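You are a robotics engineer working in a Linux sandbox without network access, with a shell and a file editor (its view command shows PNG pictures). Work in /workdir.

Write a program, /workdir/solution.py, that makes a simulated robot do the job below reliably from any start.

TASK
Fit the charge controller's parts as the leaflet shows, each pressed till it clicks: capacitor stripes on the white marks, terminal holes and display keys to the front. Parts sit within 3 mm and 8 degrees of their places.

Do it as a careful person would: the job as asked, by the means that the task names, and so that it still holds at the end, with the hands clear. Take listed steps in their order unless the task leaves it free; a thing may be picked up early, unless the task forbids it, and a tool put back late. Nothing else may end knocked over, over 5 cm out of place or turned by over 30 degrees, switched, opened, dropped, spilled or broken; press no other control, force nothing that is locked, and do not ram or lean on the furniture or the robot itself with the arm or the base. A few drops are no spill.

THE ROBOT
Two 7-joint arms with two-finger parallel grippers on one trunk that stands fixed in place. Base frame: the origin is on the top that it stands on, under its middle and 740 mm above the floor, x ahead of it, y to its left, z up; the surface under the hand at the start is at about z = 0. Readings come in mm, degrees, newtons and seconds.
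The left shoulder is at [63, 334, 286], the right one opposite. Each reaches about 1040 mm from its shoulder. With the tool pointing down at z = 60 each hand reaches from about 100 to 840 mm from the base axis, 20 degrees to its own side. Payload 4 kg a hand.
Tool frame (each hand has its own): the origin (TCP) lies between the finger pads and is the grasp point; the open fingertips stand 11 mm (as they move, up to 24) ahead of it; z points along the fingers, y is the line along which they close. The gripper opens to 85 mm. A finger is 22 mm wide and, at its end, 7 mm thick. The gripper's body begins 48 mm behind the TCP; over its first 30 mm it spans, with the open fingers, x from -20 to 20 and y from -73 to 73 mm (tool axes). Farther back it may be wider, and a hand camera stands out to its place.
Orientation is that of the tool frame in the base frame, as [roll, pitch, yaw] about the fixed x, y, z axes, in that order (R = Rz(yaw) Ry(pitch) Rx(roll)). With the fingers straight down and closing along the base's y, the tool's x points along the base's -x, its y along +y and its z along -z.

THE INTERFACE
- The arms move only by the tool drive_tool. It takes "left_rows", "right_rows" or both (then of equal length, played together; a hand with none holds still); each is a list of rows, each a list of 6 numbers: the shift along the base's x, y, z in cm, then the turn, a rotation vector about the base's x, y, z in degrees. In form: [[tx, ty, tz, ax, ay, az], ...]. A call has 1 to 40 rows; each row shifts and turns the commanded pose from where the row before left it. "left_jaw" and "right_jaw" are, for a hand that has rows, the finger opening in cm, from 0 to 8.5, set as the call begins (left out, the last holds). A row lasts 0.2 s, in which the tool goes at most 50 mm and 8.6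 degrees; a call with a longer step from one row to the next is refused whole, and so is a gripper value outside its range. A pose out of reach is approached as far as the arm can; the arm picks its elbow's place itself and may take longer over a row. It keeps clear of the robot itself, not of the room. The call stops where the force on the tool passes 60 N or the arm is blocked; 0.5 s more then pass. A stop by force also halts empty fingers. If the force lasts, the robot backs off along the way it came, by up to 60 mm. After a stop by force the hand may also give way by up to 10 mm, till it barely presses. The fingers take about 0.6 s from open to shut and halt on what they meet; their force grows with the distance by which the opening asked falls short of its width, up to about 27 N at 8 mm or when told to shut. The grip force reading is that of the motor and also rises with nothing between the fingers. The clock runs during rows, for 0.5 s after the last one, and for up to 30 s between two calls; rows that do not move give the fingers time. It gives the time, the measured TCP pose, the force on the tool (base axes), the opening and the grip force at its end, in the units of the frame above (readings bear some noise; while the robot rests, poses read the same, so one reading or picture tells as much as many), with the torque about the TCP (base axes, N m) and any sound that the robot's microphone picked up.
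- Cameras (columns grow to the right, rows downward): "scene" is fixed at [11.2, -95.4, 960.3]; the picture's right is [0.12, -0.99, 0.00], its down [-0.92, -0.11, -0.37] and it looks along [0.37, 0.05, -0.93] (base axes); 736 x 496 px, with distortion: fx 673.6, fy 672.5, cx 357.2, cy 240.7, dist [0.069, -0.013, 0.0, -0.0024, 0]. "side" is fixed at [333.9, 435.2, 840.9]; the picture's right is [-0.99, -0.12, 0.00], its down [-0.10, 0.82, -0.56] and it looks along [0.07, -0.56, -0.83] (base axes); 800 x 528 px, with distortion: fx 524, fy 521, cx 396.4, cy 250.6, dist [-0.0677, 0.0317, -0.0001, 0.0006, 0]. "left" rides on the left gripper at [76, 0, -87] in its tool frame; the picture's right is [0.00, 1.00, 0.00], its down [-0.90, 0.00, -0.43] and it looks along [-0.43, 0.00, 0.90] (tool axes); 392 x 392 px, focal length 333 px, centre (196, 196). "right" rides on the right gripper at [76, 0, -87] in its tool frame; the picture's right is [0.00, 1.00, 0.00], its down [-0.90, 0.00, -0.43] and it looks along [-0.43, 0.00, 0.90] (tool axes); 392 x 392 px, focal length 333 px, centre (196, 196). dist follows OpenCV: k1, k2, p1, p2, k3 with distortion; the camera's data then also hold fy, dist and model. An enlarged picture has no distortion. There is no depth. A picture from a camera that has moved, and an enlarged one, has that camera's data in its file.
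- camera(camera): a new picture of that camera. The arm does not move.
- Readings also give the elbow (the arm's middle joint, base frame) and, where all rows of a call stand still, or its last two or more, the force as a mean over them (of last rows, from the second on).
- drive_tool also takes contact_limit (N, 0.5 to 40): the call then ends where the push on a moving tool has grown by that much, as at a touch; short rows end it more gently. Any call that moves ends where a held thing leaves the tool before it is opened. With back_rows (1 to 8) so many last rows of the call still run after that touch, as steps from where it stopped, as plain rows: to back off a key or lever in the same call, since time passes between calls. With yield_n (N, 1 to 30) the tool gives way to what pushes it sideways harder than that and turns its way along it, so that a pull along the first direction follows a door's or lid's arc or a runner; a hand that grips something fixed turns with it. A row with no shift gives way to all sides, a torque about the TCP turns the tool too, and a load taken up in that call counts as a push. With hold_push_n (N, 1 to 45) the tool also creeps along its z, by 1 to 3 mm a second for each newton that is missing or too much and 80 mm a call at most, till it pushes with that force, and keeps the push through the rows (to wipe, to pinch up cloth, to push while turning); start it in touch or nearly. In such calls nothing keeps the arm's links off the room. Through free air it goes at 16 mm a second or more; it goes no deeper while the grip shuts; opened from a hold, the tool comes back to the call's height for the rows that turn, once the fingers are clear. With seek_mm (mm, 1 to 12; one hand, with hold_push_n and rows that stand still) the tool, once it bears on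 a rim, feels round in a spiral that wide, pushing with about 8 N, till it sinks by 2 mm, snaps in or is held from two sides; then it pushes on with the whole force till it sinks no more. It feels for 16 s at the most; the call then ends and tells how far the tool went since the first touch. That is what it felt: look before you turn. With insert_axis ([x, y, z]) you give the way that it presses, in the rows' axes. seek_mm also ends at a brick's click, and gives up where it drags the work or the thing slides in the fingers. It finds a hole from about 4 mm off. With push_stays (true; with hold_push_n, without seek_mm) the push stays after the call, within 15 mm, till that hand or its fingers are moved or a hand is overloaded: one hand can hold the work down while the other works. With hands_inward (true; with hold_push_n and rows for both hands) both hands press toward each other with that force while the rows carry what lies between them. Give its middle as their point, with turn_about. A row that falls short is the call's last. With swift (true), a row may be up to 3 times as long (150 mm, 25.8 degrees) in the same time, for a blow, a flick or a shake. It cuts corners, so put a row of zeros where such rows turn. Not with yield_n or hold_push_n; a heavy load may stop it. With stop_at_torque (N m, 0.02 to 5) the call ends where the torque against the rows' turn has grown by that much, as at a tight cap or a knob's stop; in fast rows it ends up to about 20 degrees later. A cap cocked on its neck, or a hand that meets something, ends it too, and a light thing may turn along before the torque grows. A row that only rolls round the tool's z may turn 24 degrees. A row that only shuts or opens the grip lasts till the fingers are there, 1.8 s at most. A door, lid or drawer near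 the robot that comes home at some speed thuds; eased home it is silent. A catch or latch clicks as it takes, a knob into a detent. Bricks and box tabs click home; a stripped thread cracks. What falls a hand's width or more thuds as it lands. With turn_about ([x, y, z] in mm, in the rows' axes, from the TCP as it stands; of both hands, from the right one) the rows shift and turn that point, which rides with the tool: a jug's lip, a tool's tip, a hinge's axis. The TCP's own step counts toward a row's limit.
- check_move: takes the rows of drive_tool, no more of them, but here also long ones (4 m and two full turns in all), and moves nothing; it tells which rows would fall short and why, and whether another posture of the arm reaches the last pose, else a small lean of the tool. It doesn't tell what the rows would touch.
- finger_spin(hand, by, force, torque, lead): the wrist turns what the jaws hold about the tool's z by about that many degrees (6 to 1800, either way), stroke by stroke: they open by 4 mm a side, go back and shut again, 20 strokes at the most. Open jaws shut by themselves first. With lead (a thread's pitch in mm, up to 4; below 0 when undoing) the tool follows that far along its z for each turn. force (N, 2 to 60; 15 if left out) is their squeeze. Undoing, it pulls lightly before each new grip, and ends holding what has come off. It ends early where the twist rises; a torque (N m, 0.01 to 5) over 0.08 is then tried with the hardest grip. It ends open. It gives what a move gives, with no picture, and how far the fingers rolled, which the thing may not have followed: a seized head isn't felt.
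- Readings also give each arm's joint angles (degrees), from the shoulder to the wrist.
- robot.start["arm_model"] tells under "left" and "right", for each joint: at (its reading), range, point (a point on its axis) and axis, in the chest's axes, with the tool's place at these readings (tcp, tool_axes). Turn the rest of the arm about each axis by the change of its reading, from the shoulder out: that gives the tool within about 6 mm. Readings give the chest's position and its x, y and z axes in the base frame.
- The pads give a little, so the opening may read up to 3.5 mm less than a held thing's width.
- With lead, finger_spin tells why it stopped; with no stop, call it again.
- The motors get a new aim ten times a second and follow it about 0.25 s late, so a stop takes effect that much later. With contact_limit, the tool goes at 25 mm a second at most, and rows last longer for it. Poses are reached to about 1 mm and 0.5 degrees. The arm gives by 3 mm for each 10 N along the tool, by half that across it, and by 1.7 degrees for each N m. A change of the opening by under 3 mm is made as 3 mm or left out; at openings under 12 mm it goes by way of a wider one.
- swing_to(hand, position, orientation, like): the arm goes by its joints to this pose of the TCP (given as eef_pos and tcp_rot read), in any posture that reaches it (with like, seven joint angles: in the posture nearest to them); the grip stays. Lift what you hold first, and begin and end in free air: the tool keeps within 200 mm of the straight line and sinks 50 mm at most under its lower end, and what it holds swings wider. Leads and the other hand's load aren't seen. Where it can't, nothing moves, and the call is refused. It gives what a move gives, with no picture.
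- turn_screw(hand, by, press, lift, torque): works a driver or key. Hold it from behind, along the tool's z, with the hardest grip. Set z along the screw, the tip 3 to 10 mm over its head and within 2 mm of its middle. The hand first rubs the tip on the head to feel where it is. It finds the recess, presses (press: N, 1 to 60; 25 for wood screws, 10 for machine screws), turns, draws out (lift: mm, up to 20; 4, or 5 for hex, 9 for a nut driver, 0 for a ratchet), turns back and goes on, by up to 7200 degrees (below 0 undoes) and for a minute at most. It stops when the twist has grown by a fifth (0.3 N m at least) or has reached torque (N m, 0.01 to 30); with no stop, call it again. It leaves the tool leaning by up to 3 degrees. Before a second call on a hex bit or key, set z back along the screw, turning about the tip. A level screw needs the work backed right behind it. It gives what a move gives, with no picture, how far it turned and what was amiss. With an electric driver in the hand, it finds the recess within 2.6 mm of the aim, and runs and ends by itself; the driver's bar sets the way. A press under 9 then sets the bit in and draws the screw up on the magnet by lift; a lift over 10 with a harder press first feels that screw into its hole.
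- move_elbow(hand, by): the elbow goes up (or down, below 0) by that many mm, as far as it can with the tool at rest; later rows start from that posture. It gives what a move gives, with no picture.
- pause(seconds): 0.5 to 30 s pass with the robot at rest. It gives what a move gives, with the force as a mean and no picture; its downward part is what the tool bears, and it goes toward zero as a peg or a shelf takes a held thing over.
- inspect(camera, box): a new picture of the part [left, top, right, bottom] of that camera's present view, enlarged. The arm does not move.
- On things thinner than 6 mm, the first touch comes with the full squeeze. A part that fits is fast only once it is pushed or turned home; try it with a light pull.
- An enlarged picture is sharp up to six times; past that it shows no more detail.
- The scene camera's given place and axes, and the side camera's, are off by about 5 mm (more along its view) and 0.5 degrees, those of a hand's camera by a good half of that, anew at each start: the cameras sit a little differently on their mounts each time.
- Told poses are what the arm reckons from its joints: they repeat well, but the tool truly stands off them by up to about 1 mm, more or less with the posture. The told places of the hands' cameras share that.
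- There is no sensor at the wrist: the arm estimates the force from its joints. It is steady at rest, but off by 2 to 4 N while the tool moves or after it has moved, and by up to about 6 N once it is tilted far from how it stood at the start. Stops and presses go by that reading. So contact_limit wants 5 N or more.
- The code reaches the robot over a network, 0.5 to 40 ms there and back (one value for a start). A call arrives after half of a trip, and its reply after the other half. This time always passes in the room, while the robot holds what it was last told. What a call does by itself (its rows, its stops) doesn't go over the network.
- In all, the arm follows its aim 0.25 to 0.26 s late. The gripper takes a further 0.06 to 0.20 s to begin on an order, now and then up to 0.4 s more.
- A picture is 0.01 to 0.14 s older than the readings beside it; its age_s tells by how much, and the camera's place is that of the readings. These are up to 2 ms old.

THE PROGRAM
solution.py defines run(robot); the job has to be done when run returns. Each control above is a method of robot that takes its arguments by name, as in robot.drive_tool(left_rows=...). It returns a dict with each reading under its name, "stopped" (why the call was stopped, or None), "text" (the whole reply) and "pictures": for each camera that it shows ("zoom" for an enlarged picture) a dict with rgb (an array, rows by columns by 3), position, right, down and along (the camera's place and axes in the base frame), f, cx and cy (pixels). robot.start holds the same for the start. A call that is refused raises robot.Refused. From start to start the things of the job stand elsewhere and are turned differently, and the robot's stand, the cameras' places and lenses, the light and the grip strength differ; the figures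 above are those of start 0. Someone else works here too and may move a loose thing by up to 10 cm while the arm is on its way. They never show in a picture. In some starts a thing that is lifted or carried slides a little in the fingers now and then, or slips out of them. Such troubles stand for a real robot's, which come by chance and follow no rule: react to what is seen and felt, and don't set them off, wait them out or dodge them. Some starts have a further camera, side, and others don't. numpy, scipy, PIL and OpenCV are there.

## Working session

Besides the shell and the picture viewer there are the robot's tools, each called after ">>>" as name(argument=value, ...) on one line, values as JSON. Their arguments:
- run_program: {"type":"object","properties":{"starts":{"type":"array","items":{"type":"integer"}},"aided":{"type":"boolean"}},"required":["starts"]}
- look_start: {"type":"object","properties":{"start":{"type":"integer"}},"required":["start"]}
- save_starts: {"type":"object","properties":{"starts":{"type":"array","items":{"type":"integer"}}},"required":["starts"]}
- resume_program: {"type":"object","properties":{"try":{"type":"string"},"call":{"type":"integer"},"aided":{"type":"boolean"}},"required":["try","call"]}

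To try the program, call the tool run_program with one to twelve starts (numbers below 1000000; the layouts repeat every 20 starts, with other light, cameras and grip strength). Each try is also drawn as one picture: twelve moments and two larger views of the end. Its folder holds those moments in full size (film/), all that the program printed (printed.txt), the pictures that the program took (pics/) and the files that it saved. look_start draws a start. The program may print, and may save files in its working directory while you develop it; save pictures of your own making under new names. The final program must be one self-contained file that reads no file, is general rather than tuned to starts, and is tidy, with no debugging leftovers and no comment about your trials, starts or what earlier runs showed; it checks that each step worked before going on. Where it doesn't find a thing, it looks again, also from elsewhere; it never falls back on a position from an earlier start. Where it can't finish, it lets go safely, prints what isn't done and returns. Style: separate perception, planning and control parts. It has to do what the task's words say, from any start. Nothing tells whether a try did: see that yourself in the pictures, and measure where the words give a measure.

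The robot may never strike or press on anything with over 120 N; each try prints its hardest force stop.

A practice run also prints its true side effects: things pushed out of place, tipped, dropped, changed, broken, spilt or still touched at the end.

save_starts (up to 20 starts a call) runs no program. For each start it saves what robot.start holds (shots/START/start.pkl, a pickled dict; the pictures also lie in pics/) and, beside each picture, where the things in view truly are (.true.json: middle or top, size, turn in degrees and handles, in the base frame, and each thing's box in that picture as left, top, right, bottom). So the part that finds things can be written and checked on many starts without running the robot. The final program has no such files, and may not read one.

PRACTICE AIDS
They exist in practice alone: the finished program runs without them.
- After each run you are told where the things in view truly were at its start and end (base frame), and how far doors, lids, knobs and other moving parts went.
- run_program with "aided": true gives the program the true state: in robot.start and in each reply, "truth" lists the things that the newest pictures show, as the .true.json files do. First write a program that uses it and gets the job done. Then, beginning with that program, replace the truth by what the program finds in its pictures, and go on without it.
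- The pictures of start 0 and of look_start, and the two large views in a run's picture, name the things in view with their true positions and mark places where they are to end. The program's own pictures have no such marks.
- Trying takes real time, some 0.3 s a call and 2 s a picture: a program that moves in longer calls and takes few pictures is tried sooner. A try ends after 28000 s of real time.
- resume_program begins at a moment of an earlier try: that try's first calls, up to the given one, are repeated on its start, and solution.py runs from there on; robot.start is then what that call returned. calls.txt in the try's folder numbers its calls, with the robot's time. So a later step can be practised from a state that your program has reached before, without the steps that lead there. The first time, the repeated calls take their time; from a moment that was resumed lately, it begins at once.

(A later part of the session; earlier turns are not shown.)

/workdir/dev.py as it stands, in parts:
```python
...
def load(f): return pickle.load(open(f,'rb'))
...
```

>>> run_program(starts=[240,241,242,243,244,245,246,247,248,249,250,251])

```text
start 240: the program ran to its end; ended at 691 s after 386 calls; force stops 0; side effects: none; picture: runs/036_start240/film.png
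truly, at the start (base frame, mm): red fuse middle [362.0, -282.0, 15.0], turned -90.0 degrees; yellow fuse middle [326.0, 175.0, 15.0], turned -81.0 degrees; buzzer middle [362.0, -232.0, 15.0], turned -90.0 degrees; display module middle [418.0, -331.0, 14.0], turned -90.0 degrees; green terminal block middle [333.0, 126.0, 15.0], turned 99.0 degrees; grey terminal block middle [380.0, 183.0, 15.0], turned -81.0 degrees; blue terminal block middle [318.0, 225.0, 15.0], turned -81.0 degrees; menu knob middle [363.0, -332.0, 20.0], turned -90.0 degrees; relay middle [373.0, 233.0, 21.0], turned -81.0 degrees; relay middle [388.0, 134.0, 21.0], turned 99.0 degrees; ring choke middle [417.0, -231.0, 24.0], turned -90.0 degrees; heat sink middle [472.0, -281.0, 25.0], turned -90.0 degrees; heat sink middle [473.0, -331.0, 25.0], turned -90.0 degrees; capacitor middle [427.0, 241.0, 25.0], turned -81.0 degrees; capacitor middle [434.0, 192.0, 25.0], turned 99.0 degrees; capacitor middle [472.0, -231.0, 25.0], turned -90.0 degrees
truly, at the end (base frame, mm): red fuse middle [295.0, -65.0, 43.0], turned -90.0 degrees; yellow fuse middle [295.0, -94.0, 43.0], turned -90.0 degrees; buzzer middle [295.0, -119.0, 33.0], turned -90.0 degrees; display module middle [337.0, -123.0, 40.0], turned -90.0 degrees; green terminal block middle [295.0, 21.0, 43.0], turned -90.0 degrees; grey terminal block middle [295.0, -6.0, 43.0], turned -90.0 degrees; blue terminal block middle [295.0, -34.0, 43.0], turned -90.0 degrees; menu knob middle [295.0, -142.0, 48.0], turned -90.0 degrees; relay middle [337.0, 12.0, 39.0], turned -90.0 degrees; relay middle [337.0, -30.0, 39.0], turned -90.0 degrees; ring choke middle [337.0, -72.0, 42.0], turned -90.0 degrees; heat sink middle [377.0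, -85.0, 43.0], turned -90.0 degrees; heat sink middle [377.0, -127.0, 43.0], turned -90.0 degrees; capacitor middle [377.0, 18.0, 43.0], turned -90.0 degrees; capacitor middle [377.0, -13.0, 43.0], turned -90.0 degrees; capacitor middle [377.0, -43.0, 43.0], turned -90.0 degrees
All parts are fitted.

start 241: the program ran to its end; ended at 784 s after 429 calls; force stops 0; side effects: none; picture: runs/036_start241/film.png
truly, at the start (base frame, mm): red fuse middle [247.0, -295.0, 15.0], turned -116.0 degrees; yellow fuse middle [180.0, 197.0, 15.0], turned -88.0 degrees; buzzer middle [269.0, -250.0, 15.0], turned -116.0 degrees; display module middle [274.0, -364.0, 14.0], turned -116.0 degrees; green terminal block middle [182.0, 147.0, 15.0], turned 92.0 degrees; grey terminal block middle [235.0, 198.0, 15.0], turned -88.0 degrees; blue terminal block middle [179.0, 247.0, 15.0], turned -88.0 degrees; menu knob middle [224.0, -339.0, 20.0], turned -116.0 degrees; relay middle [234.0, 248.0, 21.0], turned -88.0 degrees; relay middle [237.0, 148.0, 21.0], turned 92.0 degrees; ring choke middle [318.0, -274.0, 24.0], turned -116.0 degrees; heat sink middle [345.0, -344.0, 25.0], turned -116.0 degrees; heat sink middle [323.0, -388.0, 25.0], turned -116.0 degrees; capacitor middle [289.0, 250.0, 25.0], turned -88.0 degrees; capacitor middle [290.0, 200.0, 25.0], turned 92.0 degrees; capacitor middle [367.0, -299.0, 25.0], turned -116.0 degrees
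truly, at the end (base frame, mm): red fuse middle [295.0, -65.0, 43.0], turned -90.0 degrees; yellow fuse middle [295.0, -94.0, 43.0], turned -90.0 degrees; buzzer middle [295.0, -118.0, 33.0], turned -90.0 degrees; display module middle [337.0, -123.0, 40.0], turned -90.0 degrees; green terminal block middle [295.0, 21.0, 43.0], turned -90.0 degrees; grey terminal block middle [295.0, -6.0, 43.0], turned -90.0 degrees; blue terminal block middle [295.0, -34.0, 43.0], turned -90.0 degrees; menu knob middle [295.0, -142.0, 48.0], turned -81.0 degrees; relay middle [337.0, 12.0, 39.0], turned -90.0 degrees; relay middle [337.0, -30.0, 39.0], turned -90.0 degrees; ring choke middle [337.0, -71.0, 42.0], turned -90.0 degrees; heat sink middle [377.0, -85.0, 43.0], turned -90.0 degrees; heat sink middle [377.0, -127.0, 43.0], turned -90.0 degrees; capacitor middle [377.0, 18.0, 43.0], turned -90.0 degrees; capacitor middle [377.0, -13.0, 43.0], turned -90.0 degrees; capacitor middle [377.0, -43.0, 43.0], turned -90.0 degrees
menu knob: the fingers did not get hold of it
All parts are fitted.

start 242: the program ran to its end; ended at 693 s after 385 calls; force stops 0; side effects: none; picture: runs/036_start242/film.png
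truly, at the start (base frame, mm): red fuse middle [348.0, -311.0, 15.0], turned -73.0 degrees; yellow fuse middle [337.0, 192.0, 15.0], turned -109.0 degrees; buzzer middle [334.0, -263.0, 15.0], turned -73.0 degrees; display module middle [415.0, -343.0, 14.0], turned -73.0 degrees; green terminal block middle [321.0, 145.0, 15.0], turned 71.0 degrees; grey terminal block middle [389.0, 174.0, 15.0], turned -109.0 degrees; blue terminal block middle [353.0, 239.0, 15.0], turned -109.0 degrees; menu knob middle [363.0, -359.0, 20.0], turned -73.0 degrees; relay middle [405.0, 222.0, 21.0], turned -109.0 degrees; relay middle [373.0, 127.0, 21.0], turned 71.0 degrees; ring choke middle [386.0, -247.0, 24.0], turned -73.0 degrees; heat sink middle [453.0, -279.0, 25.0], turned -73.0 degrees; heat sink middle [468.0, -327.0, 25.0], turned -73.0 degrees; capacitor middle [457.0, 204.0, 25.0], turned -109.0 degrees; capacitor middle [441.0, 157.0, 25.0], turned 71.0 degrees; capacitor middle [439.0, -231.0, 25.0], turned -73.0 degrees
truly, at the end (base frame, mm): red fuse middle [295.0, -65.0, 43.0], turned -90.0 degrees; yellow fuse middle [295.0, -94.0, 43.0], turned -90.0 degrees; buzzer middle [295.0, -118.0, 33.0], turned -90.0 degrees; display module middle [337.0, -123.0, 40.0], turned -90.0 degrees; green terminal block middle [295.0, 21.0, 43.0], turned -90.0 degrees; grey terminal block middle [295.0, -6.0, 43.0], turned -90.0 degrees; blue terminal block middle [295.0, -33.0, 43.0], turned -90.0 degrees; menu knob middle [295.0, -142.0, 48.0], turned -90.0 degrees; relay middle [337.0, 13.0, 39.0], turned -90.0 degrees; relay middle [337.0, -29.0, 39.0], turned -90.0 degrees; ring choke middle [337.0, -71.0, 42.0], turned -90.0 degrees; heat sink middle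 [377.0, -85.0, 43.0], turned -90.0 degrees; heat sink middle [377.0, -127.0, 43.0], turned -90.0 degrees; capacitor middle [377.0, 19.0, 43.0], turned -90.0 degrees; capacitor middle [377.0, -12.0, 43.0], turned -90.0 degrees; capacitor middle [377.0, -43.0, 43.0], turned -90.0 degrees
All parts are fitted.

start 243: the program ran to its end; ended at 671 s after 388 calls; force stops 0; side effects: none; picture: runs/036_start243/film.png
truly, at the start (base frame, mm): red fuse middle [373.0, -288.0, 15.0], turned -88.0 degrees; yellow fuse middle [289.0, 224.0, 15.0], turned -99.0 degrees; buzzer middle [371.0, -239.0, 15.0], turned -88.0 degrees; display module middle [430.0, -336.0, 14.0], turned -88.0 degrees; green terminal block middle [282.0, 174.0, 15.0], turned 81.0 degrees; grey terminal block middle [343.0, 216.0, 15.0], turned -99.0 degrees; blue terminal block middle [297.0, 273.0, 15.0], turned -99.0 degrees; menu knob middle [375.0, -338.0, 20.0], turned -88.0 degrees; relay middle [351.0, 265.0, 21.0], turned -99.0 degrees; relay middle [336.0, 166.0, 21.0], turned 81.0 degrees; ring choke middle [426.0, -237.0, 24.0], turned -88.0 degrees; heat sink middle [483.0, -284.0, 25.0], turned -88.0 degrees; heat sink middle [485.0, -334.0, 25.0], turned -88.0 degrees; capacitor middle [405.0, 257.0, 25.0], turned -99.0 degrees; capacitor middle [398.0, 207.0, 25.0], turned 81.0 degrees; capacitor middle [481.0, -234.0, 25.0], turned -88.0 degrees
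truly, at the end (base frame, mm): red fuse middle [295.0, -65.0, 43.0], turned -90.0 degrees; yellow fuse middle [295.0, -94.0, 43.0], turned -90.0 degrees; buzzer middle [295.0, -118.0, 33.0], turned -90.0 degrees; display module middle [337.0, -123.0, 40.0], turned -90.0 degrees; green terminal block middle [295.0, 21.0, 43.0], turned -90.0 degrees; grey terminal block middle [295.0, -6.0, 43.0], turned -90.0 degrees; blue terminal block middle [295.0, -33.0, 43.0], turned -90.0 degrees; menu knob middle [295.0, -142.0, 48.0], turned -90.0 degrees; relay middle [337.0, 13.0, 39.0], turned -90.0 degrees; relay middle [337.0, -29.0, 39.0], turned -90.0 degrees; ring choke middle [337.0, -71.0, 42.0], turned -90.0 degrees; heat sink middle [377.0, -85.0, 43.0], turned -90.0 degrees; heat sink middle [377.0, -127.0, 43.0], turned -90.0 degrees; capacitor middle [377.0, 19.0, 43.0], turned -90.0 degrees; capacitor middle [377.0, -12.0, 43.0], turned -91.0 degrees; capacitor middle [377.0, -43.0, 43.0], turned -88.0 degrees
All parts are fitted.

start 244: the program ran to its end; ended at 675 s after 389 calls; force stops 0; side effects: none; picture: runs/036_start244/film.png
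truly, at the start (base frame, mm): red fuse middle [278.0, -289.0, 15.0], turned -121.0 degrees; yellow fuse middle [336.0, 197.0, 15.0], turned -75.0 degrees; buzzer middle [303.0, -246.0, 15.0], turned -121.0 degrees; display module middle [299.0, -360.0, 14.0], turned -121.0 degrees; green terminal block middle [349.0, 149.0, 15.0], turned 105.0 degrees; grey terminal block middle [389.0, 211.0, 15.0], turned -75.0 degrees; blue terminal block middle [323.0, 245.0, 15.0], turned -75.0 degrees; menu knob middle [252.0, -332.0, 20.0], turned -121.0 degrees; relay middle [377.0, 259.0, 21.0], turned -75.0 degrees; relay middle [402.0, 163.0, 21.0], turned 105.0 degrees; ring choke middle [351.0, -274.0, 24.0], turned -121.0 degrees; heat sink middle [372.0, -345.0, 25.0], turned -121.0 degrees; heat sink middle [347.0, -388.0, 25.0], turned -121.0 degrees; capacitor middle [430.0, 273.0, 25.0], turned -75.0 degrees; capacitor middle [442.0, 225.0, 25.0], turned 105.0 degrees; capacitor middle [398.0, -302.0, 25.0], turned -121.0 degrees
truly, at the end (base frame, mm): red fuse middle [295.0, -65.0, 43.0], turned -90.0 degrees; yellow fuse middle [295.0, -94.0, 43.0], turned -90.0 degrees; buzzer middle [295.0, -118.0, 33.0], turned -90.0 degrees; display module middle [337.0, -123.0, 40.0], turned -90.0 degrees; green terminal block middle [295.0, 21.0, 43.0], turned -90.0 degrees; grey terminal block middle [295.0, -6.0, 43.0], turned -90.0 degrees; blue terminal block middle [295.0, -33.0, 43.0], turned -90.0 degrees; menu knob middle [295.0, -142.0, 48.0], turned -90.0 degrees; relay middle [337.0, 13.0, 39.0], turned -90.0 degrees; relay middle [337.0, -29.0, 39.0], turned -90.0 degrees; ring choke middle [337.0, -71.0, 42.0], turned -90.0 degrees; heat sink middle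 [377.0, -85.0, 43.0], turned -90.0 degrees; heat sink middle [377.0, -127.0, 43.0], turned -90.0 degrees; capacitor middle [377.0, 19.0, 43.0], turned -90.0 degrees; capacitor middle [377.0, -12.0, 43.0], turned -94.0 degrees; capacitor middle [377.0, -43.0, 43.0], turned -90.0 degrees
All parts are fitted.

start 245: the program ran to its end; ended at 671 s after 385 calls; force stops 0; side effects: none; picture: runs/036_start245/film.png
truly, at the start (base frame, mm): red fuse middle [241.0, -295.0, 15.0], turned -89.0 degrees; yellow fuse middle [261.0, 199.0, 15.0], turned -91.0 degrees; buzzer middle [240.0, -245.0, 15.0], turned -89.0 degrees; display module middle [296.0, -344.0, 14.0], turned -89.0 degrees; green terminal block middle [260.0, 149.0, 15.0], turned 89.0 degrees; grey terminal block middle [316.0, 198.0, 15.0], turned -91.0 degrees; blue terminal block middle [262.0, 249.0, 15.0], turned -91.0 degrees; menu knob middle [241.0, -345.0, 20.0], turned -89.0 degrees; relay middle [317.0, 248.0, 21.0], turned -91.0 degrees; relay middle [315.0, 148.0, 21.0], turned 89.0 degrees; ring choke middle [295.0, -244.0, 24.0], turned -89.0 degrees; heat sink middle [351.0, -293.0, 25.0], turned -89.0 degrees; heat sink middle [351.0, -343.0, 25.0], turned -89.0 degrees; capacitor middle [372.0, 247.0, 25.0], turned -91.0 degrees; capacitor middle [371.0, 197.0, 25.0], turned 89.0 degrees; capacitor middle [350.0, -243.0, 25.0], turned -89.0 degrees
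truly, at the end (base frame, mm): red fuse middle [295.0, -65.0, 43.0], turned -90.0 degrees; yellow fuse middle [295.0, -94.0, 43.0], turned -90.0 degrees; buzzer middle [295.0, -118.0, 33.0], turned -91.0 degrees; display module middle [337.0, -123.0, 40.0], turned -90.0 degrees; green terminal block middle [295.0, 21.0, 43.0], turned -90.0 degrees; grey terminal block middle [295.0, -6.0, 43.0], turned -90.0 degrees; blue terminal block middle [295.0, -33.0, 43.0], turned -90.0 degrees; menu knob middle [295.0, -142.0, 48.0], turned -90.0 degrees; relay middle [337.0, 13.0, 39.0], turned -90.0 degrees; relay middle [337.0, -29.0, 39.0], turned -90.0 degrees; ring choke middle [337.0, -71.0, 42.0], turned -90.0 degrees; heat sink middle [377.0, -85.0, 43.0], turned -90.0 degrees; heat sink middle [377.0, -127.0, 43.0], turned -90.0 degrees; capacitor middle [377.0, 19.0, 43.0], turned -90.0 degrees; capacitor middle [377.0, -12.0, 43.0], turned -90.0 degrees; capacitor middle [377.0, -43.0, 43.0], turned -90.0 degrees
All parts are fitted.

start 246: the program ran to its end; ended at 784 s after 431 calls; force stops 0; side effects: none; picture: runs/036_start246/film.png
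truly, at the start (base frame, mm): red fuse middle [268.0, -286.0, 15.0], turned -86.0 degrees; yellow fuse middle [338.0, 191.0, 15.0], turned -99.0 degrees; buzzer middle [265.0, -236.0, 15.0], turned -86.0 degrees; display module middle [326.0, -333.0, 14.0], turned -86.0 degrees; green terminal block middle [330.0, 141.0, 15.0], turned 81.0 degrees; grey terminal block middle [393.0, 182.0, 15.0], turned -99.0 degrees; blue terminal block middle [346.0, 240.0, 15.0], turned -99.0 degrees; menu knob middle [271.0, -336.0, 20.0], turned -86.0 degrees; relay middle [400.0, 232.0, 21.0], turned -99.0 degrees; relay middle [385.0, 133.0, 21.0], turned 81.0 degrees; ring choke middle [320.0, -233.0, 24.0], turned -86.0 degrees; heat sink middle [378.0, -279.0, 25.0], turned -86.0 degrees; heat sink middle [381.0, -329.0, 25.0], turned -86.0 degrees; capacitor middle [455.0, 223.0, 25.0], turned -99.0 degrees; capacitor middle [447.0, 174.0, 25.0], turned 81.0 degrees; capacitor middle [374.0, -229.0, 25.0], turned -86.0 degrees
truly, at the end (base frame, mm): red fuse middle [295.0, -65.0, 43.0], turned -90.0 degrees; yellow fuse middle [295.0, -94.0, 43.0], turned -90.0 degrees; buzzer middle [295.0, -118.0, 33.0], turned -90.0 degrees; display module middle [337.0, -123.0, 40.0], turned -90.0 degrees; green terminal block middle [295.0, 21.0, 43.0], turned -90.0 degrees; grey terminal block middle [295.0, -6.0, 43.0], turned -90.0 degrees; blue terminal block middle [295.0, -33.0, 43.0], turned -90.0 degrees; menu knob middle [295.0, -142.0, 48.0], turned -90.0 degrees; relay middle [337.0, 13.0, 39.0], turned -90.0 degrees; relay middle [337.0, -29.0, 39.0], turned -90.0 degrees; ring choke middle [337.0, -71.0, 42.0], turned -90.0 degrees; heat sink middle [377.0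, -85.0, 43.0], turned -90.0 degrees; heat sink middle [377.0, -127.0, 43.0], turned 90.0 degrees; capacitor middle [377.0, 19.0, 43.0], turned -90.0 degrees; capacitor middle [377.0, -12.0, 43.0], turned -90.0 degrees; capacitor middle [377.0, -43.0, 43.0], turned -90.0 degrees
heat sink: it is not between the fingers
All parts are fitted.

start 247: the program ran to its end; ended at 683 s after 390 calls; force stops 0; side effects: none; picture: runs/036_start247/film.png
truly, at the start (base frame, mm): red fuse middle [282.0, -303.0, 15.0], turned -124.0 degrees; yellow fuse middle [332.0, 160.0, 15.0], turned -51.0 degrees; buzzer middle [309.0, -261.0, 15.0], turned -124.0 degrees; display module middle [300.0, -375.0, 14.0], turned -124.0 degrees; green terminal block middle [363.0, 121.0, 15.0], turned 129.0 degrees; grey terminal block middle [375.0, 194.0, 15.0], turned -51.0 degrees; blue terminal block middle [301.0, 199.0, 15.0], turned -51.0 degrees; menu knob middle [254.0, -345.0, 20.0], turned -124.0 degrees; relay middle [344.0, 233.0, 21.0], turned -51.0 degrees; relay middle [406.0, 155.0, 21.0], turned 129.0 degrees; ring choke middle [355.0, -292.0, 24.0], turned -124.0 degrees; heat sink middle [373.0, -364.0, 25.0], turned -124.0 degrees; heat sink middle [345.0, -406.0, 25.0], turned -124.0 degrees; capacitor middle [387.0, 267.0, 25.0], turned -51.0 degrees; capacitor middle [418.0, 228.0, 25.0], turned 129.0 degrees; capacitor middle [401.0, -322.0, 25.0], turned -124.0 degrees
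truly, at the end (base frame, mm): red fuse middle [295.0, -65.0, 43.0], turned -90.0 degrees; yellow fuse middle [295.0, -94.0, 43.0], turned -90.0 degrees; buzzer middle [295.0, -118.0, 33.0], turned -90.0 degrees; display module middle [337.0, -123.0, 40.0], turned -90.0 degrees; green terminal block middle [295.0, 21.0, 43.0], turned -90.0 degrees; grey terminal block middle [295.0, -6.0, 43.0], turned -90.0 degrees; blue terminal block middle [295.0, -33.0, 43.0], turned -90.0 degrees; menu knob middle [295.0, -142.0, 48.0], turned -90.0 degrees; relay middle [337.0, 13.0, 39.0], turned -90.0 degrees; relay middle [337.0, -29.0, 39.0], turned -90.0 degrees; ring choke middle [337.0, -71.0, 42.0], turned -90.0 degrees; heat sink middle [377.0, -85.0, 43.0], turned -90.0 degrees; heat sink middle [377.0, -127.0, 43.0], turned -90.0 degrees; capacitor middle [377.0, 19.0, 43.0], turned -90.0 degrees; capacitor middle [377.0, -12.0, 43.0], turned -90.0 degrees; capacitor middle [377.0, -43.0, 43.0], turned -90.0 degrees
All parts are fitted.

start 248: the program ran to its end; ended at 684 s after 396 calls; force stops 0; side effects: none; picture: runs/036_start248/film.png
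truly, at the start (base frame, mm): red fuse middle [260.0, -310.0, 15.0], turned -104.0 degrees; yellow fuse middle [312.0, 169.0, 15.0], turned -84.0 degrees; buzzer middle [272.0, -262.0, 15.0], turned -104.0 degrees; display module middle [301.0, -372.0, 14.0], turned -104.0 degrees; green terminal block middle [317.0, 119.0, 15.0], turned 96.0 degrees; grey terminal block middle [367.0, 174.0, 15.0], turned -84.0 degrees; blue terminal block middle [308.0, 219.0, 15.0], turned -84.0 degrees; menu knob middle [248.0, -359.0, 20.0], turned -104.0 degrees; relay middle [362.0, 224.0, 21.0], turned -84.0 degrees; relay middle [372.0, 125.0, 21.0], turned 96.0 degrees; ring choke middle [325.0, -275.0, 24.0], turned -104.0 degrees; heat sink middle [367.0, -336.0, 25.0], turned -104.0 degrees; heat sink middle [355.0, -385.0, 25.0], turned -104.0 degrees; capacitor middle [417.0, 230.0, 25.0], turned -84.0 degrees; capacitor middle [422.0, 180.0, 25.0], turned 96.0 degrees; capacitor middle [378.0, -288.0, 25.0], turned -104.0 degrees
truly, at the end (base frame, mm): red fuse middle [295.0, -65.0, 43.0], turned -90.0 degrees; yellow fuse middle [295.0, -94.0, 43.0], turned -90.0 degrees; buzzer middle [295.0, -118.0, 33.0], turned -90.0 degrees; display module middle [337.0, -123.0, 40.0], turned -90.0 degrees; green terminal block middle [295.0, 21.0, 43.0], turned -90.0 degrees; grey terminal block middle [295.0, -6.0, 43.0], turned -90.0 degrees; blue terminal block middle [295.0, -33.0, 43.0], turned -90.0 degrees; menu knob middle [295.0, -143.0, 48.0], turned -90.0 degrees; relay middle [337.0, 12.0, 39.0], turned -90.0 degrees; relay middle [337.0, -30.0, 39.0], turned -90.0 degrees; ring choke middle [337.0, -71.0, 42.0], turned -90.0 degrees; heat sink middle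 [377.0, -85.0, 43.0], turned -90.0 degrees; heat sink middle [377.0, -127.0, 43.0], turned -90.0 degrees; capacitor middle [377.0, 18.0, 43.0], turned -90.0 degrees; capacitor middle [377.0, -13.0, 43.0], turned -91.0 degrees; capacitor middle [377.0, -43.0, 43.0], turned -90.0 degrees
All parts are fitted.

start 249: the program ran to its end; ended at 1293 s after 624 calls; force stops 0; side effects: none; picture: runs/036_start249/film.png
truly, at the start (base frame, mm): red fuse middle [276.0, -322.0, 15.0], turned -75.0 degrees; yellow fuse middle [328.0, 203.0, 15.0], turned -85.0 degrees; buzzer middle [263.0, -273.0, 15.0], turned -75.0 degrees; display module middle [341.0, -356.0, 14.0], turned -75.0 degrees; green terminal block middle [332.0, 153.0, 15.0], turned 95.0 degrees; grey terminal block middle [383.0, 208.0, 15.0], turned -85.0 degrees; blue terminal block middle [324.0, 253.0, 15.0], turned -85.0 degrees; menu knob middle [288.0, -370.0, 20.0], turned -75.0 degrees; relay middle [379.0, 257.0, 21.0], turned -85.0 degrees; relay middle [387.0, 158.0, 21.0], turned 95.0 degrees; ring choke middle [316.0, -259.0, 24.0], turned -75.0 degrees; heat sink middle [382.0, -294.0, 25.0], turned -75.0 degrees; heat sink middle [395.0, -342.0, 25.0], turned -75.0 degrees; capacitor middle [433.0, 262.0, 25.0], turned -85.0 degrees; capacitor middle [438.0, 212.0, 25.0], turned 95.0 degrees; capacitor middle [370.0, -246.0, 25.0], turned -75.0 degrees
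truly, at the end (base frame, mm): red fuse middle [295.0, -65.0, 43.0], turned -90.0 degrees; yellow fuse middle [295.0, -94.0, 43.0], turned -90.0 degrees; buzzer middle [295.0, -118.0, 33.0], turned -90.0 degrees; display module middle [337.0, -123.0, 40.0], turned -90.0 degrees; green terminal block middle [295.0, 20.0, 43.0], turned -90.0 degrees; grey terminal block middle [295.0, -6.0, 43.0], turned -90.0 degrees; blue terminal block middle [295.0, -33.0, 43.0], turned -90.0 degrees; menu knob middle [295.0, -143.0, 48.0], turned -81.0 degrees; relay middle [337.0, 12.0, 39.0], turned -90.0 degrees; relay middle [337.0, -30.0, 39.0], turned -90.0 degrees; ring choke middle [337.0, -72.0, 42.0], turned -90.0 degrees; heat sink middle [377.0, -85.0, 43.0], turned -90.0 degrees; heat sink middle [377.0, -127.0, 43.0], turned -90.0 degrees; capacitor middle [377.0, 18.0, 43.0], turned -90.0 degrees; capacitor middle [377.0, -13.0, 43.0], turned -90.0 degrees; capacitor middle [377.0, -43.0, 43.0], turned -90.0 degrees
yellow fuse: it slipped out of the fingers
yellow fuse: it slipped out of the fingers
yellow fuse: it is not between the fingers
All parts are fitted.

start 250: the program ran to its end; ended at 695 s after 391 calls; force stops 0; side effects: none; picture: runs/036_start250/film.png
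truly, at the start (base frame, mm): red fuse middle [308.0, -316.0, 15.0], turned -101.0 degrees; yellow fuse middle [178.0, 126.0, 15.0], turned -53.0 degrees; buzzer middle [318.0, -267.0, 15.0], turned -101.0 degrees; display module middle [353.0, -376.0, 14.0], turned -101.0 degrees; green terminal block middle [209.0, 87.0, 15.0], turned 127.0 degrees; grey terminal block middle [222.0, 160.0, 15.0], turned -53.0 degrees; blue terminal block middle [148.0, 166.0, 15.0], turned -53.0 degrees; menu knob middle [299.0, -365.0, 20.0], turned -101.0 degrees; relay middle [192.0, 200.0, 21.0], turned -53.0 degrees; relay middle [252.0, 120.0, 21.0], turned 127.0 degrees; ring choke middle [372.0, -277.0, 24.0], turned -101.0 degrees; heat sink middle [416.0, -337.0, 25.0], turned -101.0 degrees; heat sink middle [407.0, -386.0, 25.0], turned -101.0 degrees; capacitor middle [235.0, 233.0, 25.0], turned -53.0 degrees; capacitor middle [266.0, 193.0, 25.0], turned 127.0 degrees; capacitor middle [426.0, -287.0, 25.0], turned -101.0 degrees
truly, at the end (base frame, mm): red fuse middle [295.0, -65.0, 43.0], turned -90.0 degrees; yellow fuse middle [295.0, -94.0, 43.0], turned -90.0 degrees; buzzer middle [295.0, -118.0, 33.0], turned -90.0 degrees; display module middle [337.0, -123.0, 40.0], turned -90.0 degrees; green terminal block middle [295.0, 21.0, 43.0], turned -90.0 degrees; grey terminal block middle [295.0, -6.0, 43.0], turned -90.0 degrees; blue terminal block middle [295.0, -33.0, 43.0], turned -90.0 degrees; menu knob middle [295.0, -142.0, 48.0], turned -90.0 degrees; relay middle [337.0, 13.0, 39.0], turned -90.0 degrees; relay middle [337.0, -29.0, 39.0], turned -90.0 degrees; ring choke middle [337.0, -71.0, 42.0], turned -90.0 degrees; heat sink middle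 [377.0, -85.0, 43.0], turned -90.0 degrees; heat sink middle [377.0, -127.0, 43.0], turned -90.0 degrees; capacitor middle [377.0, 19.0, 43.0], turned -90.0 degrees; capacitor middle [377.0, -12.0, 43.0], turned -90.0 degrees; capacitor middle [377.0, -43.0, 43.0], turned -90.0 degrees
All parts are fitted.

start 251: the program ran to its end; ended at 663 s after 391 calls; force stops 0; side effects: none; picture: runs/036_start251/film.png
truly, at the start (base frame, mm): red fuse middle [243.0, -298.0, 15.0], turned -86.0 degrees; yellow fuse middle [279.0, 194.0, 15.0], turned -105.0 degrees; buzzer middle [240.0, -248.0, 15.0], turned -86.0 degrees; display module middle [301.0, -344.0, 14.0], turned -86.0 degrees; green terminal block middle [266.0, 146.0, 15.0], turned 75.0 degrees; grey terminal block middle [332.0, 179.0, 15.0], turned -105.0 degrees; blue terminal block middle [293.0, 242.0, 15.0], turned -105.0 degrees; menu knob middle [246.0, -348.0, 20.0], turned -86.0 degrees; relay middle [346.0, 228.0, 21.0], turned -105.0 degrees; relay middle [319.0, 131.0, 21.0], turned 75.0 degrees; ring choke middle [295.0, -245.0, 24.0], turned -86.0 degrees; heat sink middle [353.0, -291.0, 25.0], turned -86.0 degrees; heat sink middle [356.0, -341.0, 25.0], turned -86.0 degrees; capacitor middle [399.0, 213.0, 25.0], turned -105.0 degrees; capacitor middle [385.0, 165.0, 25.0], turned 75.0 degrees; capacitor middle [350.0, -241.0, 25.0], turned -86.0 degrees
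truly, at the end (base frame, mm): red fuse middle [295.0, -65.0, 43.0], turned -90.0 degrees; yellow fuse middle [295.0, -94.0, 43.0], turned -90.0 degrees; buzzer middle [295.0, -118.0, 33.0], turned -92.0 degrees; display module middle [337.0, -123.0, 40.0], turned -90.0 degrees; green terminal block middle [295.0, 21.0, 43.0], turned -90.0 degrees; grey terminal block middle [295.0, -6.0, 43.0], turned -90.0 degrees; blue terminal block middle [295.0, -33.0, 43.0], turned -90.0 degrees; menu knob middle [295.0, -142.0, 48.0], turned -90.0 degrees; relay middle [337.0, 13.0, 39.0], turned -90.0 degrees; relay middle [337.0, -29.0, 39.0], turned -90.0 degrees; ring choke middle [337.0, -71.0, 42.0], turned -90.0 degrees; heat sink middle [377.0, -85.0, 43.0], turned -90.0 degrees; heat sink middle [377.0, -127.0, 43.0], turned -90.0 degrees; capacitor middle [377.0, 19.0, 43.0], turned -90.0 degrees; capacitor middle [377.0, -12.0, 43.0], turned -90.0 degrees; capacitor middle [377.0, -43.0, 43.0], turned -90.0 degrees
All parts are fitted.
```

```bash
cd /workdir && export OMP_NUM_THREADS=1 && cat lf.py ends.py | head -60; python lf.py 036; python ends.py 036; grep -n "KNOB\|period" src/*.py | cut -c1-200; cat shots/0/pics/000_scene.true.json | python -c "
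import json,sys
d=json.load(sys.stdin)
for t in (d if isinstance(d,list) else d.get('things',d)):
    if 'knob' in str(t) or 'buzzer' in str(t): print(t)"
```

```text
# how far do things in the scene picture move between first and last film frame (pixels; 1 px ~ 1.5 mm)
import cv2,glob,sys,numpy as np
for run in sorted(sum([glob.glob(f'runs/{r}_*') for r in sys.argv[1:]],[])):
    F=sorted(glob.glob(run+'/film/*.png')); a,b=(cv2.imread(f,0) for f in (F[0],F[-1]))
    s=cv2.SIFT_create(3000); (k1,d1),(k2,d2)=(s.detectAndCompute(i,None) for i in (a,b))
    m=[x for x,y in cv2.BFMatcher().knnMatch(d1,d2,k=2) if x.distance<.6*y.distance]
    p=np.array([k1[x.queryIdx].pt for x in m]); q=np.array([k2[x.trainIdx].pt for x in m]); d=np.linalg.norm(q-p,axis=1)
    top=(p[:,1]<a.shape[0]*.3)&(p[:,0]>a.shape[1]*.15)&(p[:,0]<a.shape[1]*.8)
    print(run[5:],f'{top.sum()}:{np.median(d[top]):.1f}/{np.percentile(d[top],85):.1f}',end='  ')
import cv2,glob,numpy as np,sys
L=[]
for run in sorted(glob.glob(f'/workdir/runs/{sys.argv[1]}_*')):
    F=sorted(glob.glob(run+'/film/*.png')); im=cv2.resize(cv2.imread(F[-1]),(400,268),interpolation=cv2.INTER_AREA); cv2.putText(im,run.split('start')[1],(4,22),0,.8,(0,255,255),2); L.append(im)
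n=4; L+=[0*L[0]]*(-len(L)%n); cv2.imwrite('/workdir/pics/a.png',np.vstack([np.hstack(L[i:i+n]) for i in range(0,len(L),n)]))
036_start240 199:0.0/0.1  036_start241 203:0.0/0.1  036_start242 166:0.0/0.1  036_start243 290:0.0/0.1  036_start244 219:0.0/0.1  036_start245 154:0.0/0.1  036_start246 36:0.1/0.2  036_start247 188:0.0/0.1  036_start248 47:0.0/0.1  036_start249 286:0.0/0.1  036_start250 152:0.0/0.1  036_start251 220:0.0/0.1  src/10_geometry.py:70:def wrapped(angle, period=360.0):
src/10_geometry.py:71:    return (angle + period / 2) % period - period / 2
src/20_models.py:119:    stands. period: the smallest turn after which it fits again. stiff: its seat
src/20_models.py:127:    period: float
src/20_models.py:157:KNOB = Kind("menu knob", Shape(knob_solids(), 0.7), (17, 17, 15), 9, 3, 180)
src/20_models.py:169:    (KNOB, (84, -42, 10.4)),
src/20_models.py:183:     (BUZZER, -50, -55, 0), (RED_FUSE, 0, -55, 0), (KNOB, 50, -55, 0)),
src/33_loose.py:171:    rolls = np.arange(0, kind.period, 30 if kind.round else 180)
src/34_bench.py:21:    def turns(self, period):
src/34_bench.py:22:        return [Site(self.fixture, self.place @ turn(z=angle)) for angle in range(0, 360, period)]
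src/34_bench.py:59:        plain = self.kind.round and self.kind.period < 360
src/34_bench.py:60:        for site in self.seat.turns(self.kind.period) + self.slot.turns(180):
src/34_bench.py:97:        return part.seat.turns(part.kind.period) + self.vacancies(part.kind)
src/42_grasp.py:358:        seats, slots = part.seat.turns(self.kind.period), self.bench.vacancies(self.kind)
src/42_grasp.py:379:        rolls = [next(filter(serves, roll + np.arange(0, 360, self.kind.period)), None)
{'name': 'buzzer', 'centre': [362.0, -232.0, 15.0], 'size': [14.0, 14.0, 14.0], 'yaw': -90.0, 'tilt': 0, 'foot_top_z': [8.0, 22.0], 'box': [472, 264, 482, 274]}
{'name': 'menu knob', 'centre': [363.0, -332.0, 20.0], 'size': [17.0, 17.0, 15.0], 'yaw': -90.0, 'tilt': 0, 'foot_top_z': [12.0, 27.0], 'box': [538, 269, 552, 283]}
```

View /workdir/runs/036_start249/film.png

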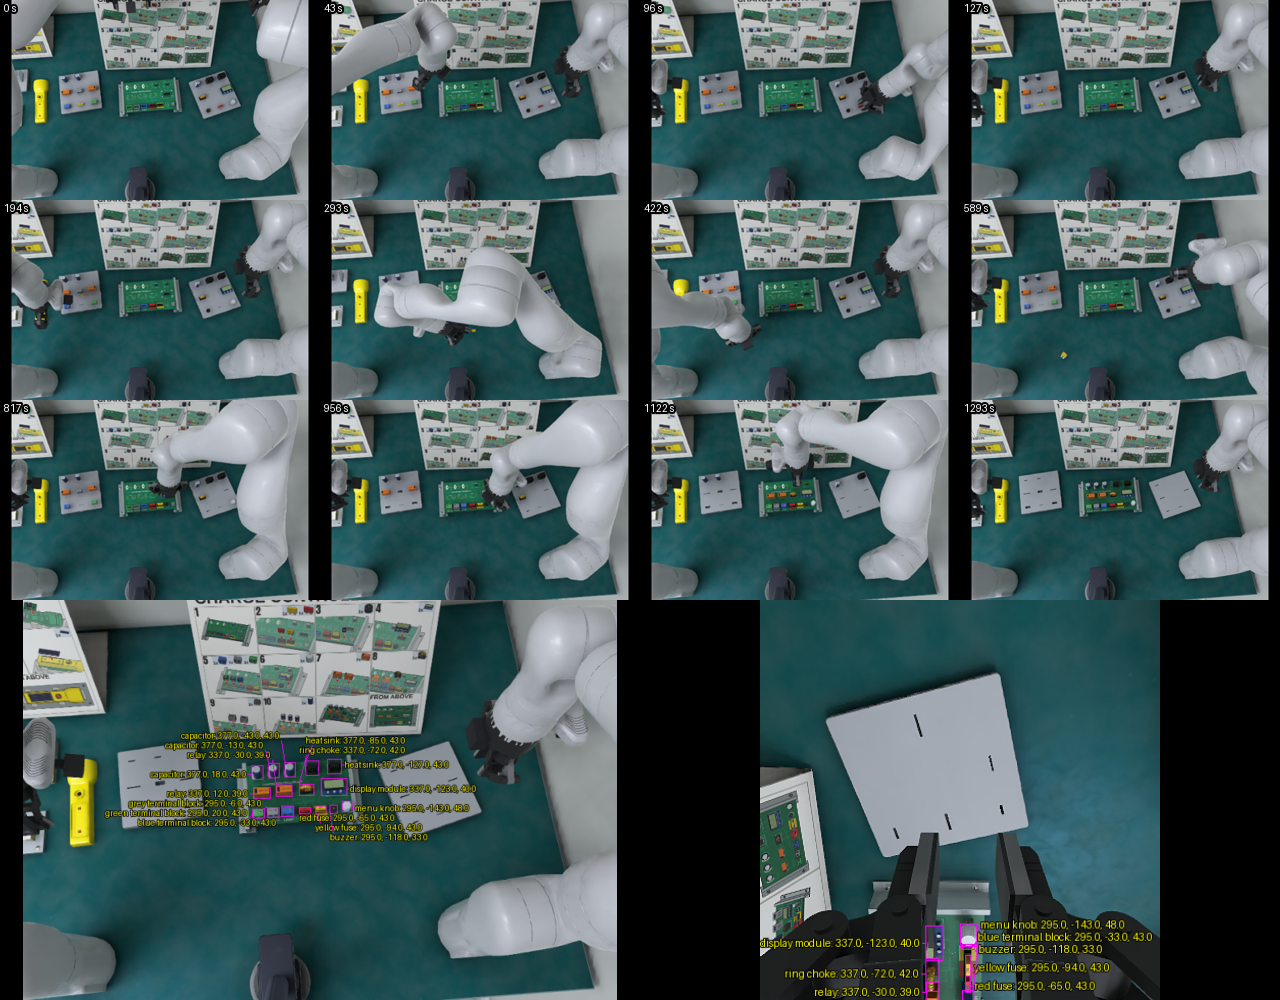

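```bash
cd /workdir && grep -n -A8 "def knob_solids" src/20_models.py; sed -n 112,162p src/20_models.py; ls runs/036_start249 runs/036_start249/pics | head -20; grep -n "inspect\|camera" runs/036_start249/calls.txt | tail -20; ls runs/036_start249/pics | tail -40
```

```text
86:def knob_solids():
87-    return [post(0, 0, 0, 14.6, 16.6, STEEL, 0.8, 0.3), spot(0, 0, 15, 14.8, STEEL), beneath(spot(0, 0, 0, 7.5, SHADE))]
88-
89-
90-def heat_sink_solids():
91-    fins = [block(3.8 * i, 0, 0, 26, 1.3, 18, BLACK) for i in range(-3, 4)]
92-    pocket = beneath(patch(0, 0, 0, 10.8, 5.3, (2, 2, 2)))
93-    return fins + [block(0, 0, 0, 26, 16, 9, BLACK), block(0, 0, 0, 26, 23, 2, BLACK), pocket]
94-

@dataclass(eq=False)
class Kind:
    """A kind of part.

    size: of its body, where fingers can grip it. lead: how far it travels into
    its seat. tips: the fingertips' height over the body's underside when it
    stands. period: the smallest turn after which it fits again. stiff: its seat
    grips it all the way in. roll: how far it may turn unseen between the fingers.
    """
    name: str
    shape: Shape
    size: tuple
    lead: float
    tips: float
    period: float
    stiff: bool = False
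    roll: float = 0.0

    @property
    def round(self):
        return self.shape.solids[0].round

    @property
    def entered(self):
        """Lower than this over its seat, it is in and not on the rim."""
        return min(self.lead - 1.2, 4.5)

    @property
    def feet(self):
        """The length and the width of what stands out under its body."""
        corners = self.shape.corners[self.shape.corners[:, 2] < -1]
        return np.ptp(corners[:, :2], axis=0) if len(corners) else np.zeros(2)

    def middle(self, pose):
        return carry(pose, (0, 0, self.size[2] / 2))


RED_FUSE = Kind("red fuse", Shape(fuse_solids(RED), 0.7), (19, 5, 13), 6, 2.5, 180, stiff=True)
YELLOW_FUSE = Kind("yellow fuse", Shape(fuse_solids(YELLOW), 0.7), (19, 5, 13), 6, 2.5, 180, stiff=True)
BUZZER = Kind("buzzer", Shape(buzzer_solids(), 0.7), (14, 14, 10), 4, 2, 180, roll=90)
DISPLAY = Kind("display module", Shape(display_solids()), (40, 19, 9), 6, 3.5, 360, stiff=True)
GREEN_BLOCK = Kind("green terminal block", Shape(terminal_solids(GREEN)), (20, 13, 14), 7, 3, 360)
GREY_BLOCK = Kind("grey terminal block", Shape(terminal_solids(GREY)), (20, 13, 14), 7, 3, 360)
BLUE_BLOCK = Kind("blue terminal block", Shape(terminal_solids(BLUE)), (20, 13, 14), 7, 3, 360)
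KNOB = Kind("menu knob", Shape(knob_solids(), 0.7), (17, 17, 15), 9, 3, 180)
RELAY = Kind("relay", Shape(relay_solids()), (29, 12.7, 22), 4, 5, 360)
CHOKE = Kind("ring choke", Shape(choke_solids()), (26, 9, 29), 4, 6, 180)
HEAT_SINK = Kind("heat sink", Shape(heat_sink_solids(), 1.5), (24, 18, 26), 16, 11, 180)
CAPACITOR = Kind("capacitor", Shape(capacitor_solids()), (18, 18, 30), 4, 10, 360, roll=20)

runs/036_start249:
calls.txt
film
film.png
pics
printed.txt
solution.py

runs/036_start249/pics:
000_left.json
000_left.png
000_right.json
000_right.png
000_scene.json
000_scene.png
000_side.json
000_side.png
005_left.json
005_left.png
008_zoom.json
590:590 1262.1 s camera
591:591 1262.2 s inspect
603:603 1285.1 s camera
604:604 1285.1 s camera
605:605 1285.3 s inspect
606:606 1285.4 s inspect
607:607 1285.5 s inspect
608:608 1285.6 s inspect
609:609 1285.7 s inspect
610:610 1285.8 s inspect
611:611 1285.9 s inspect
612:612 1286.0 s inspect
613:613 1286.1 s inspect
614:614 1286.2 s inspect
615:615 1286.3 s inspect
616:616 1286.4 s inspect
617:617 1286.6 s inspect
618:618 1286.7 s inspect
619:619 1286.8 s inspect
620:620 1286.9 s inspect
645_right.json
645_right.png
646_zoom.json
646_zoom.png
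658_left.json
658_left.png
659_left.json
659_left.png
660_zoom.json
660_zoom.png
661_zoom.json
661_zoom.png
662_zoom.json
662_zoom.png
663_zoom.json
663_zoom.png
664_zoom.json
664_zoom.png
665_zoom.json
665_zoom.png
666_zoom.json
666_zoom.png
667_zoom.json
667_zoom.png
668_zoom.json
668_zoom.png
669_zoom.json
669_zoom.png
670_zoom.json
670_zoom.png
671_zoom.json
671_zoom.png
672_zoom.json
672_zoom.png
673_zoom.json
673_zoom.png
674_zoom.json
674_zoom.png
675_zoom.json
675_zoom.png
```

```bash
cd /workdir && python - <<'EOF'
import cv2,glob,numpy as np
L=[]
for s in (249,241,240):
    F=sorted(glob.glob(f'runs/036_start{s}/pics/*_zoom.png'),key=lambda f:int(f.split('/')[-1].split('_')[0]))[-16:]
    im=cv2.resize(cv2.imread(F[7]),(400,400)); cv2.putText(im,str(s),(4,24),0,.8,(0,255,255),2); L.append(im)
cv2.imwrite('pics/b.png',np.hstack(L))
EOF
ls pics | head -80 | tr '\n' ' '
```

```text
a.png b.png ends.png knobs.png m0.png m1.png m2.png m3.png 
```

View /workdir/pics/b.png

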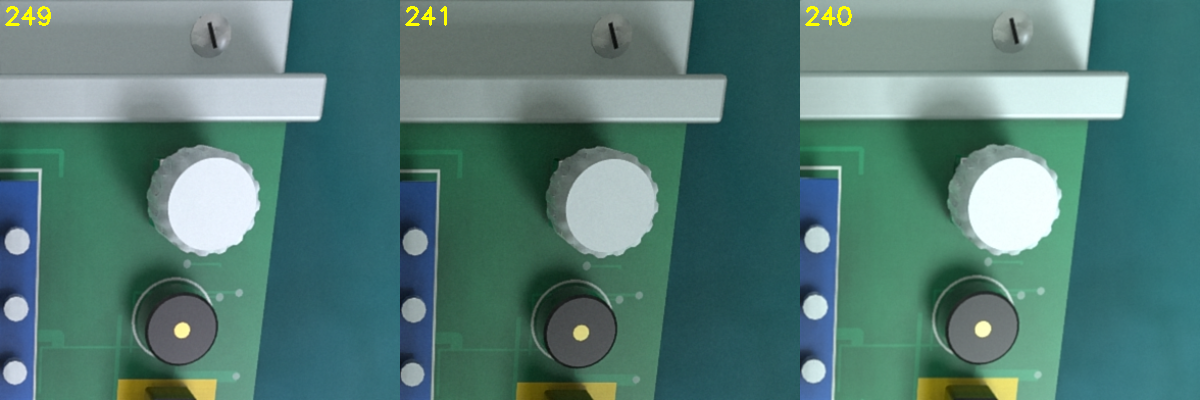

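View /workdir/pics/a.png

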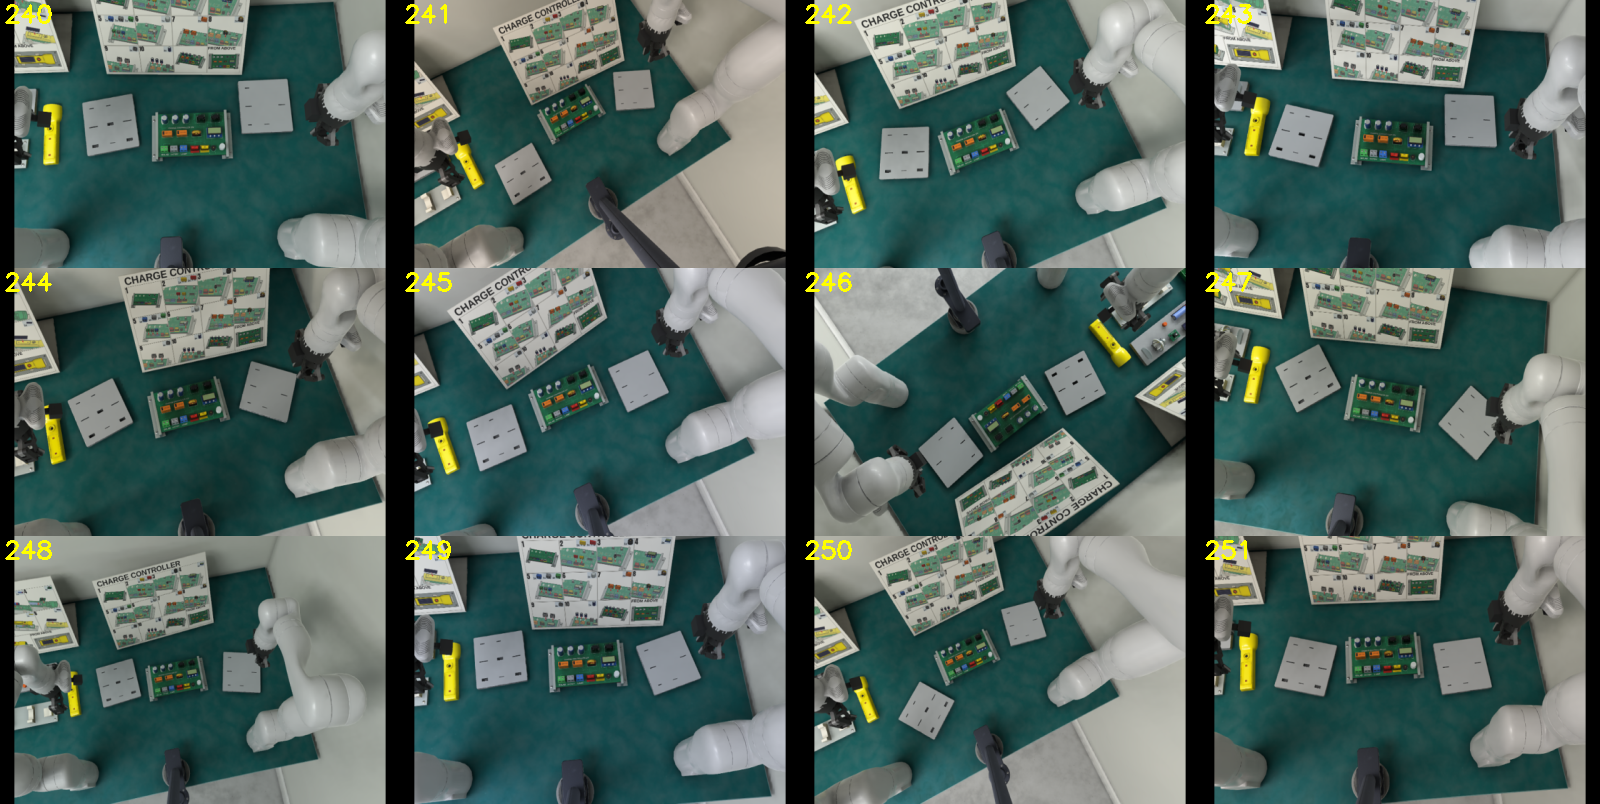

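```bash
cd /workdir && python - <<'EOF'
import glob,pickle,collections
out=collections.defaultdict(list)
for run in sorted(glob.glob('runs/0[23]*')):
    F=sorted(glob.glob(run+'/v*.pkl'),key=lambda f:int(f.split('/v')[-1][:-4]))
    for f in F[::-1][:20]:
        try: t=pickle.load(open(f,'rb')).get('truth')
        except Exception as e: continue
        k=[x for x in (t or []) if x.get('name')=='menu knob']
        if k:
            c=k[0]['centre']
            if abs(c[0]-295)<3 and abs(c[1]+142)<3: out[(k[0]['yaw'],c[2])].append(run[5:])
            break
for k in sorted(out): print(k,len(out[k]),out[k][:6])
EOF
```

```text
(-159.0, 48.0) 1 ['024_start110']
(-136.0, 48.0) 1 ['022_start79']
(-104.0, 48.0) 1 ['024_start82']
(-95.0, 48.0) 1 ['024_start94']
(-91.0, 48.0) 5 ['023_start93', '023_start96', '024_start105', '025_start115', '029_start128']
(-90.0, 48.0) 29 ['020_start68', '020_start72', '022_start81', '022_start84', '022_start86', '022_start88']
(-89.0, 48.0) 2 ['020_start70', '029_start129']
(-88.0, 48.0) 1 ['022_start85']
(-87.0, 48.0) 1 ['032_start143']
(-84.0, 48.0) 1 ['023_start95']
(-82.0, 48.0) 1 ['029_start122']
(-77.0, 48.0) 1 ['024_start101']
(-70.0, 48.0) 1 ['025_start116']
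(-69.0, 48.0) 1 ['033_start160']
(-16.0, 48.0) 2 ['023_start107', '023_start94']
(64.0, 48.0) 1 ['023_start98']
(80.0, 48.0) 1 ['033_start156']
(88.0, 48.0) 1 ['029_start130']
(89.0, 48.0) 1 ['029_start125']
(90.0, 48.0) 13 ['020_start69', '020_start77', '022_start80', '022_start83', '022_start89', '024_start102']
(91.0, 48.0) 1 ['023_start97']
(115.0, 48.0) 1 ['032_start148']
```

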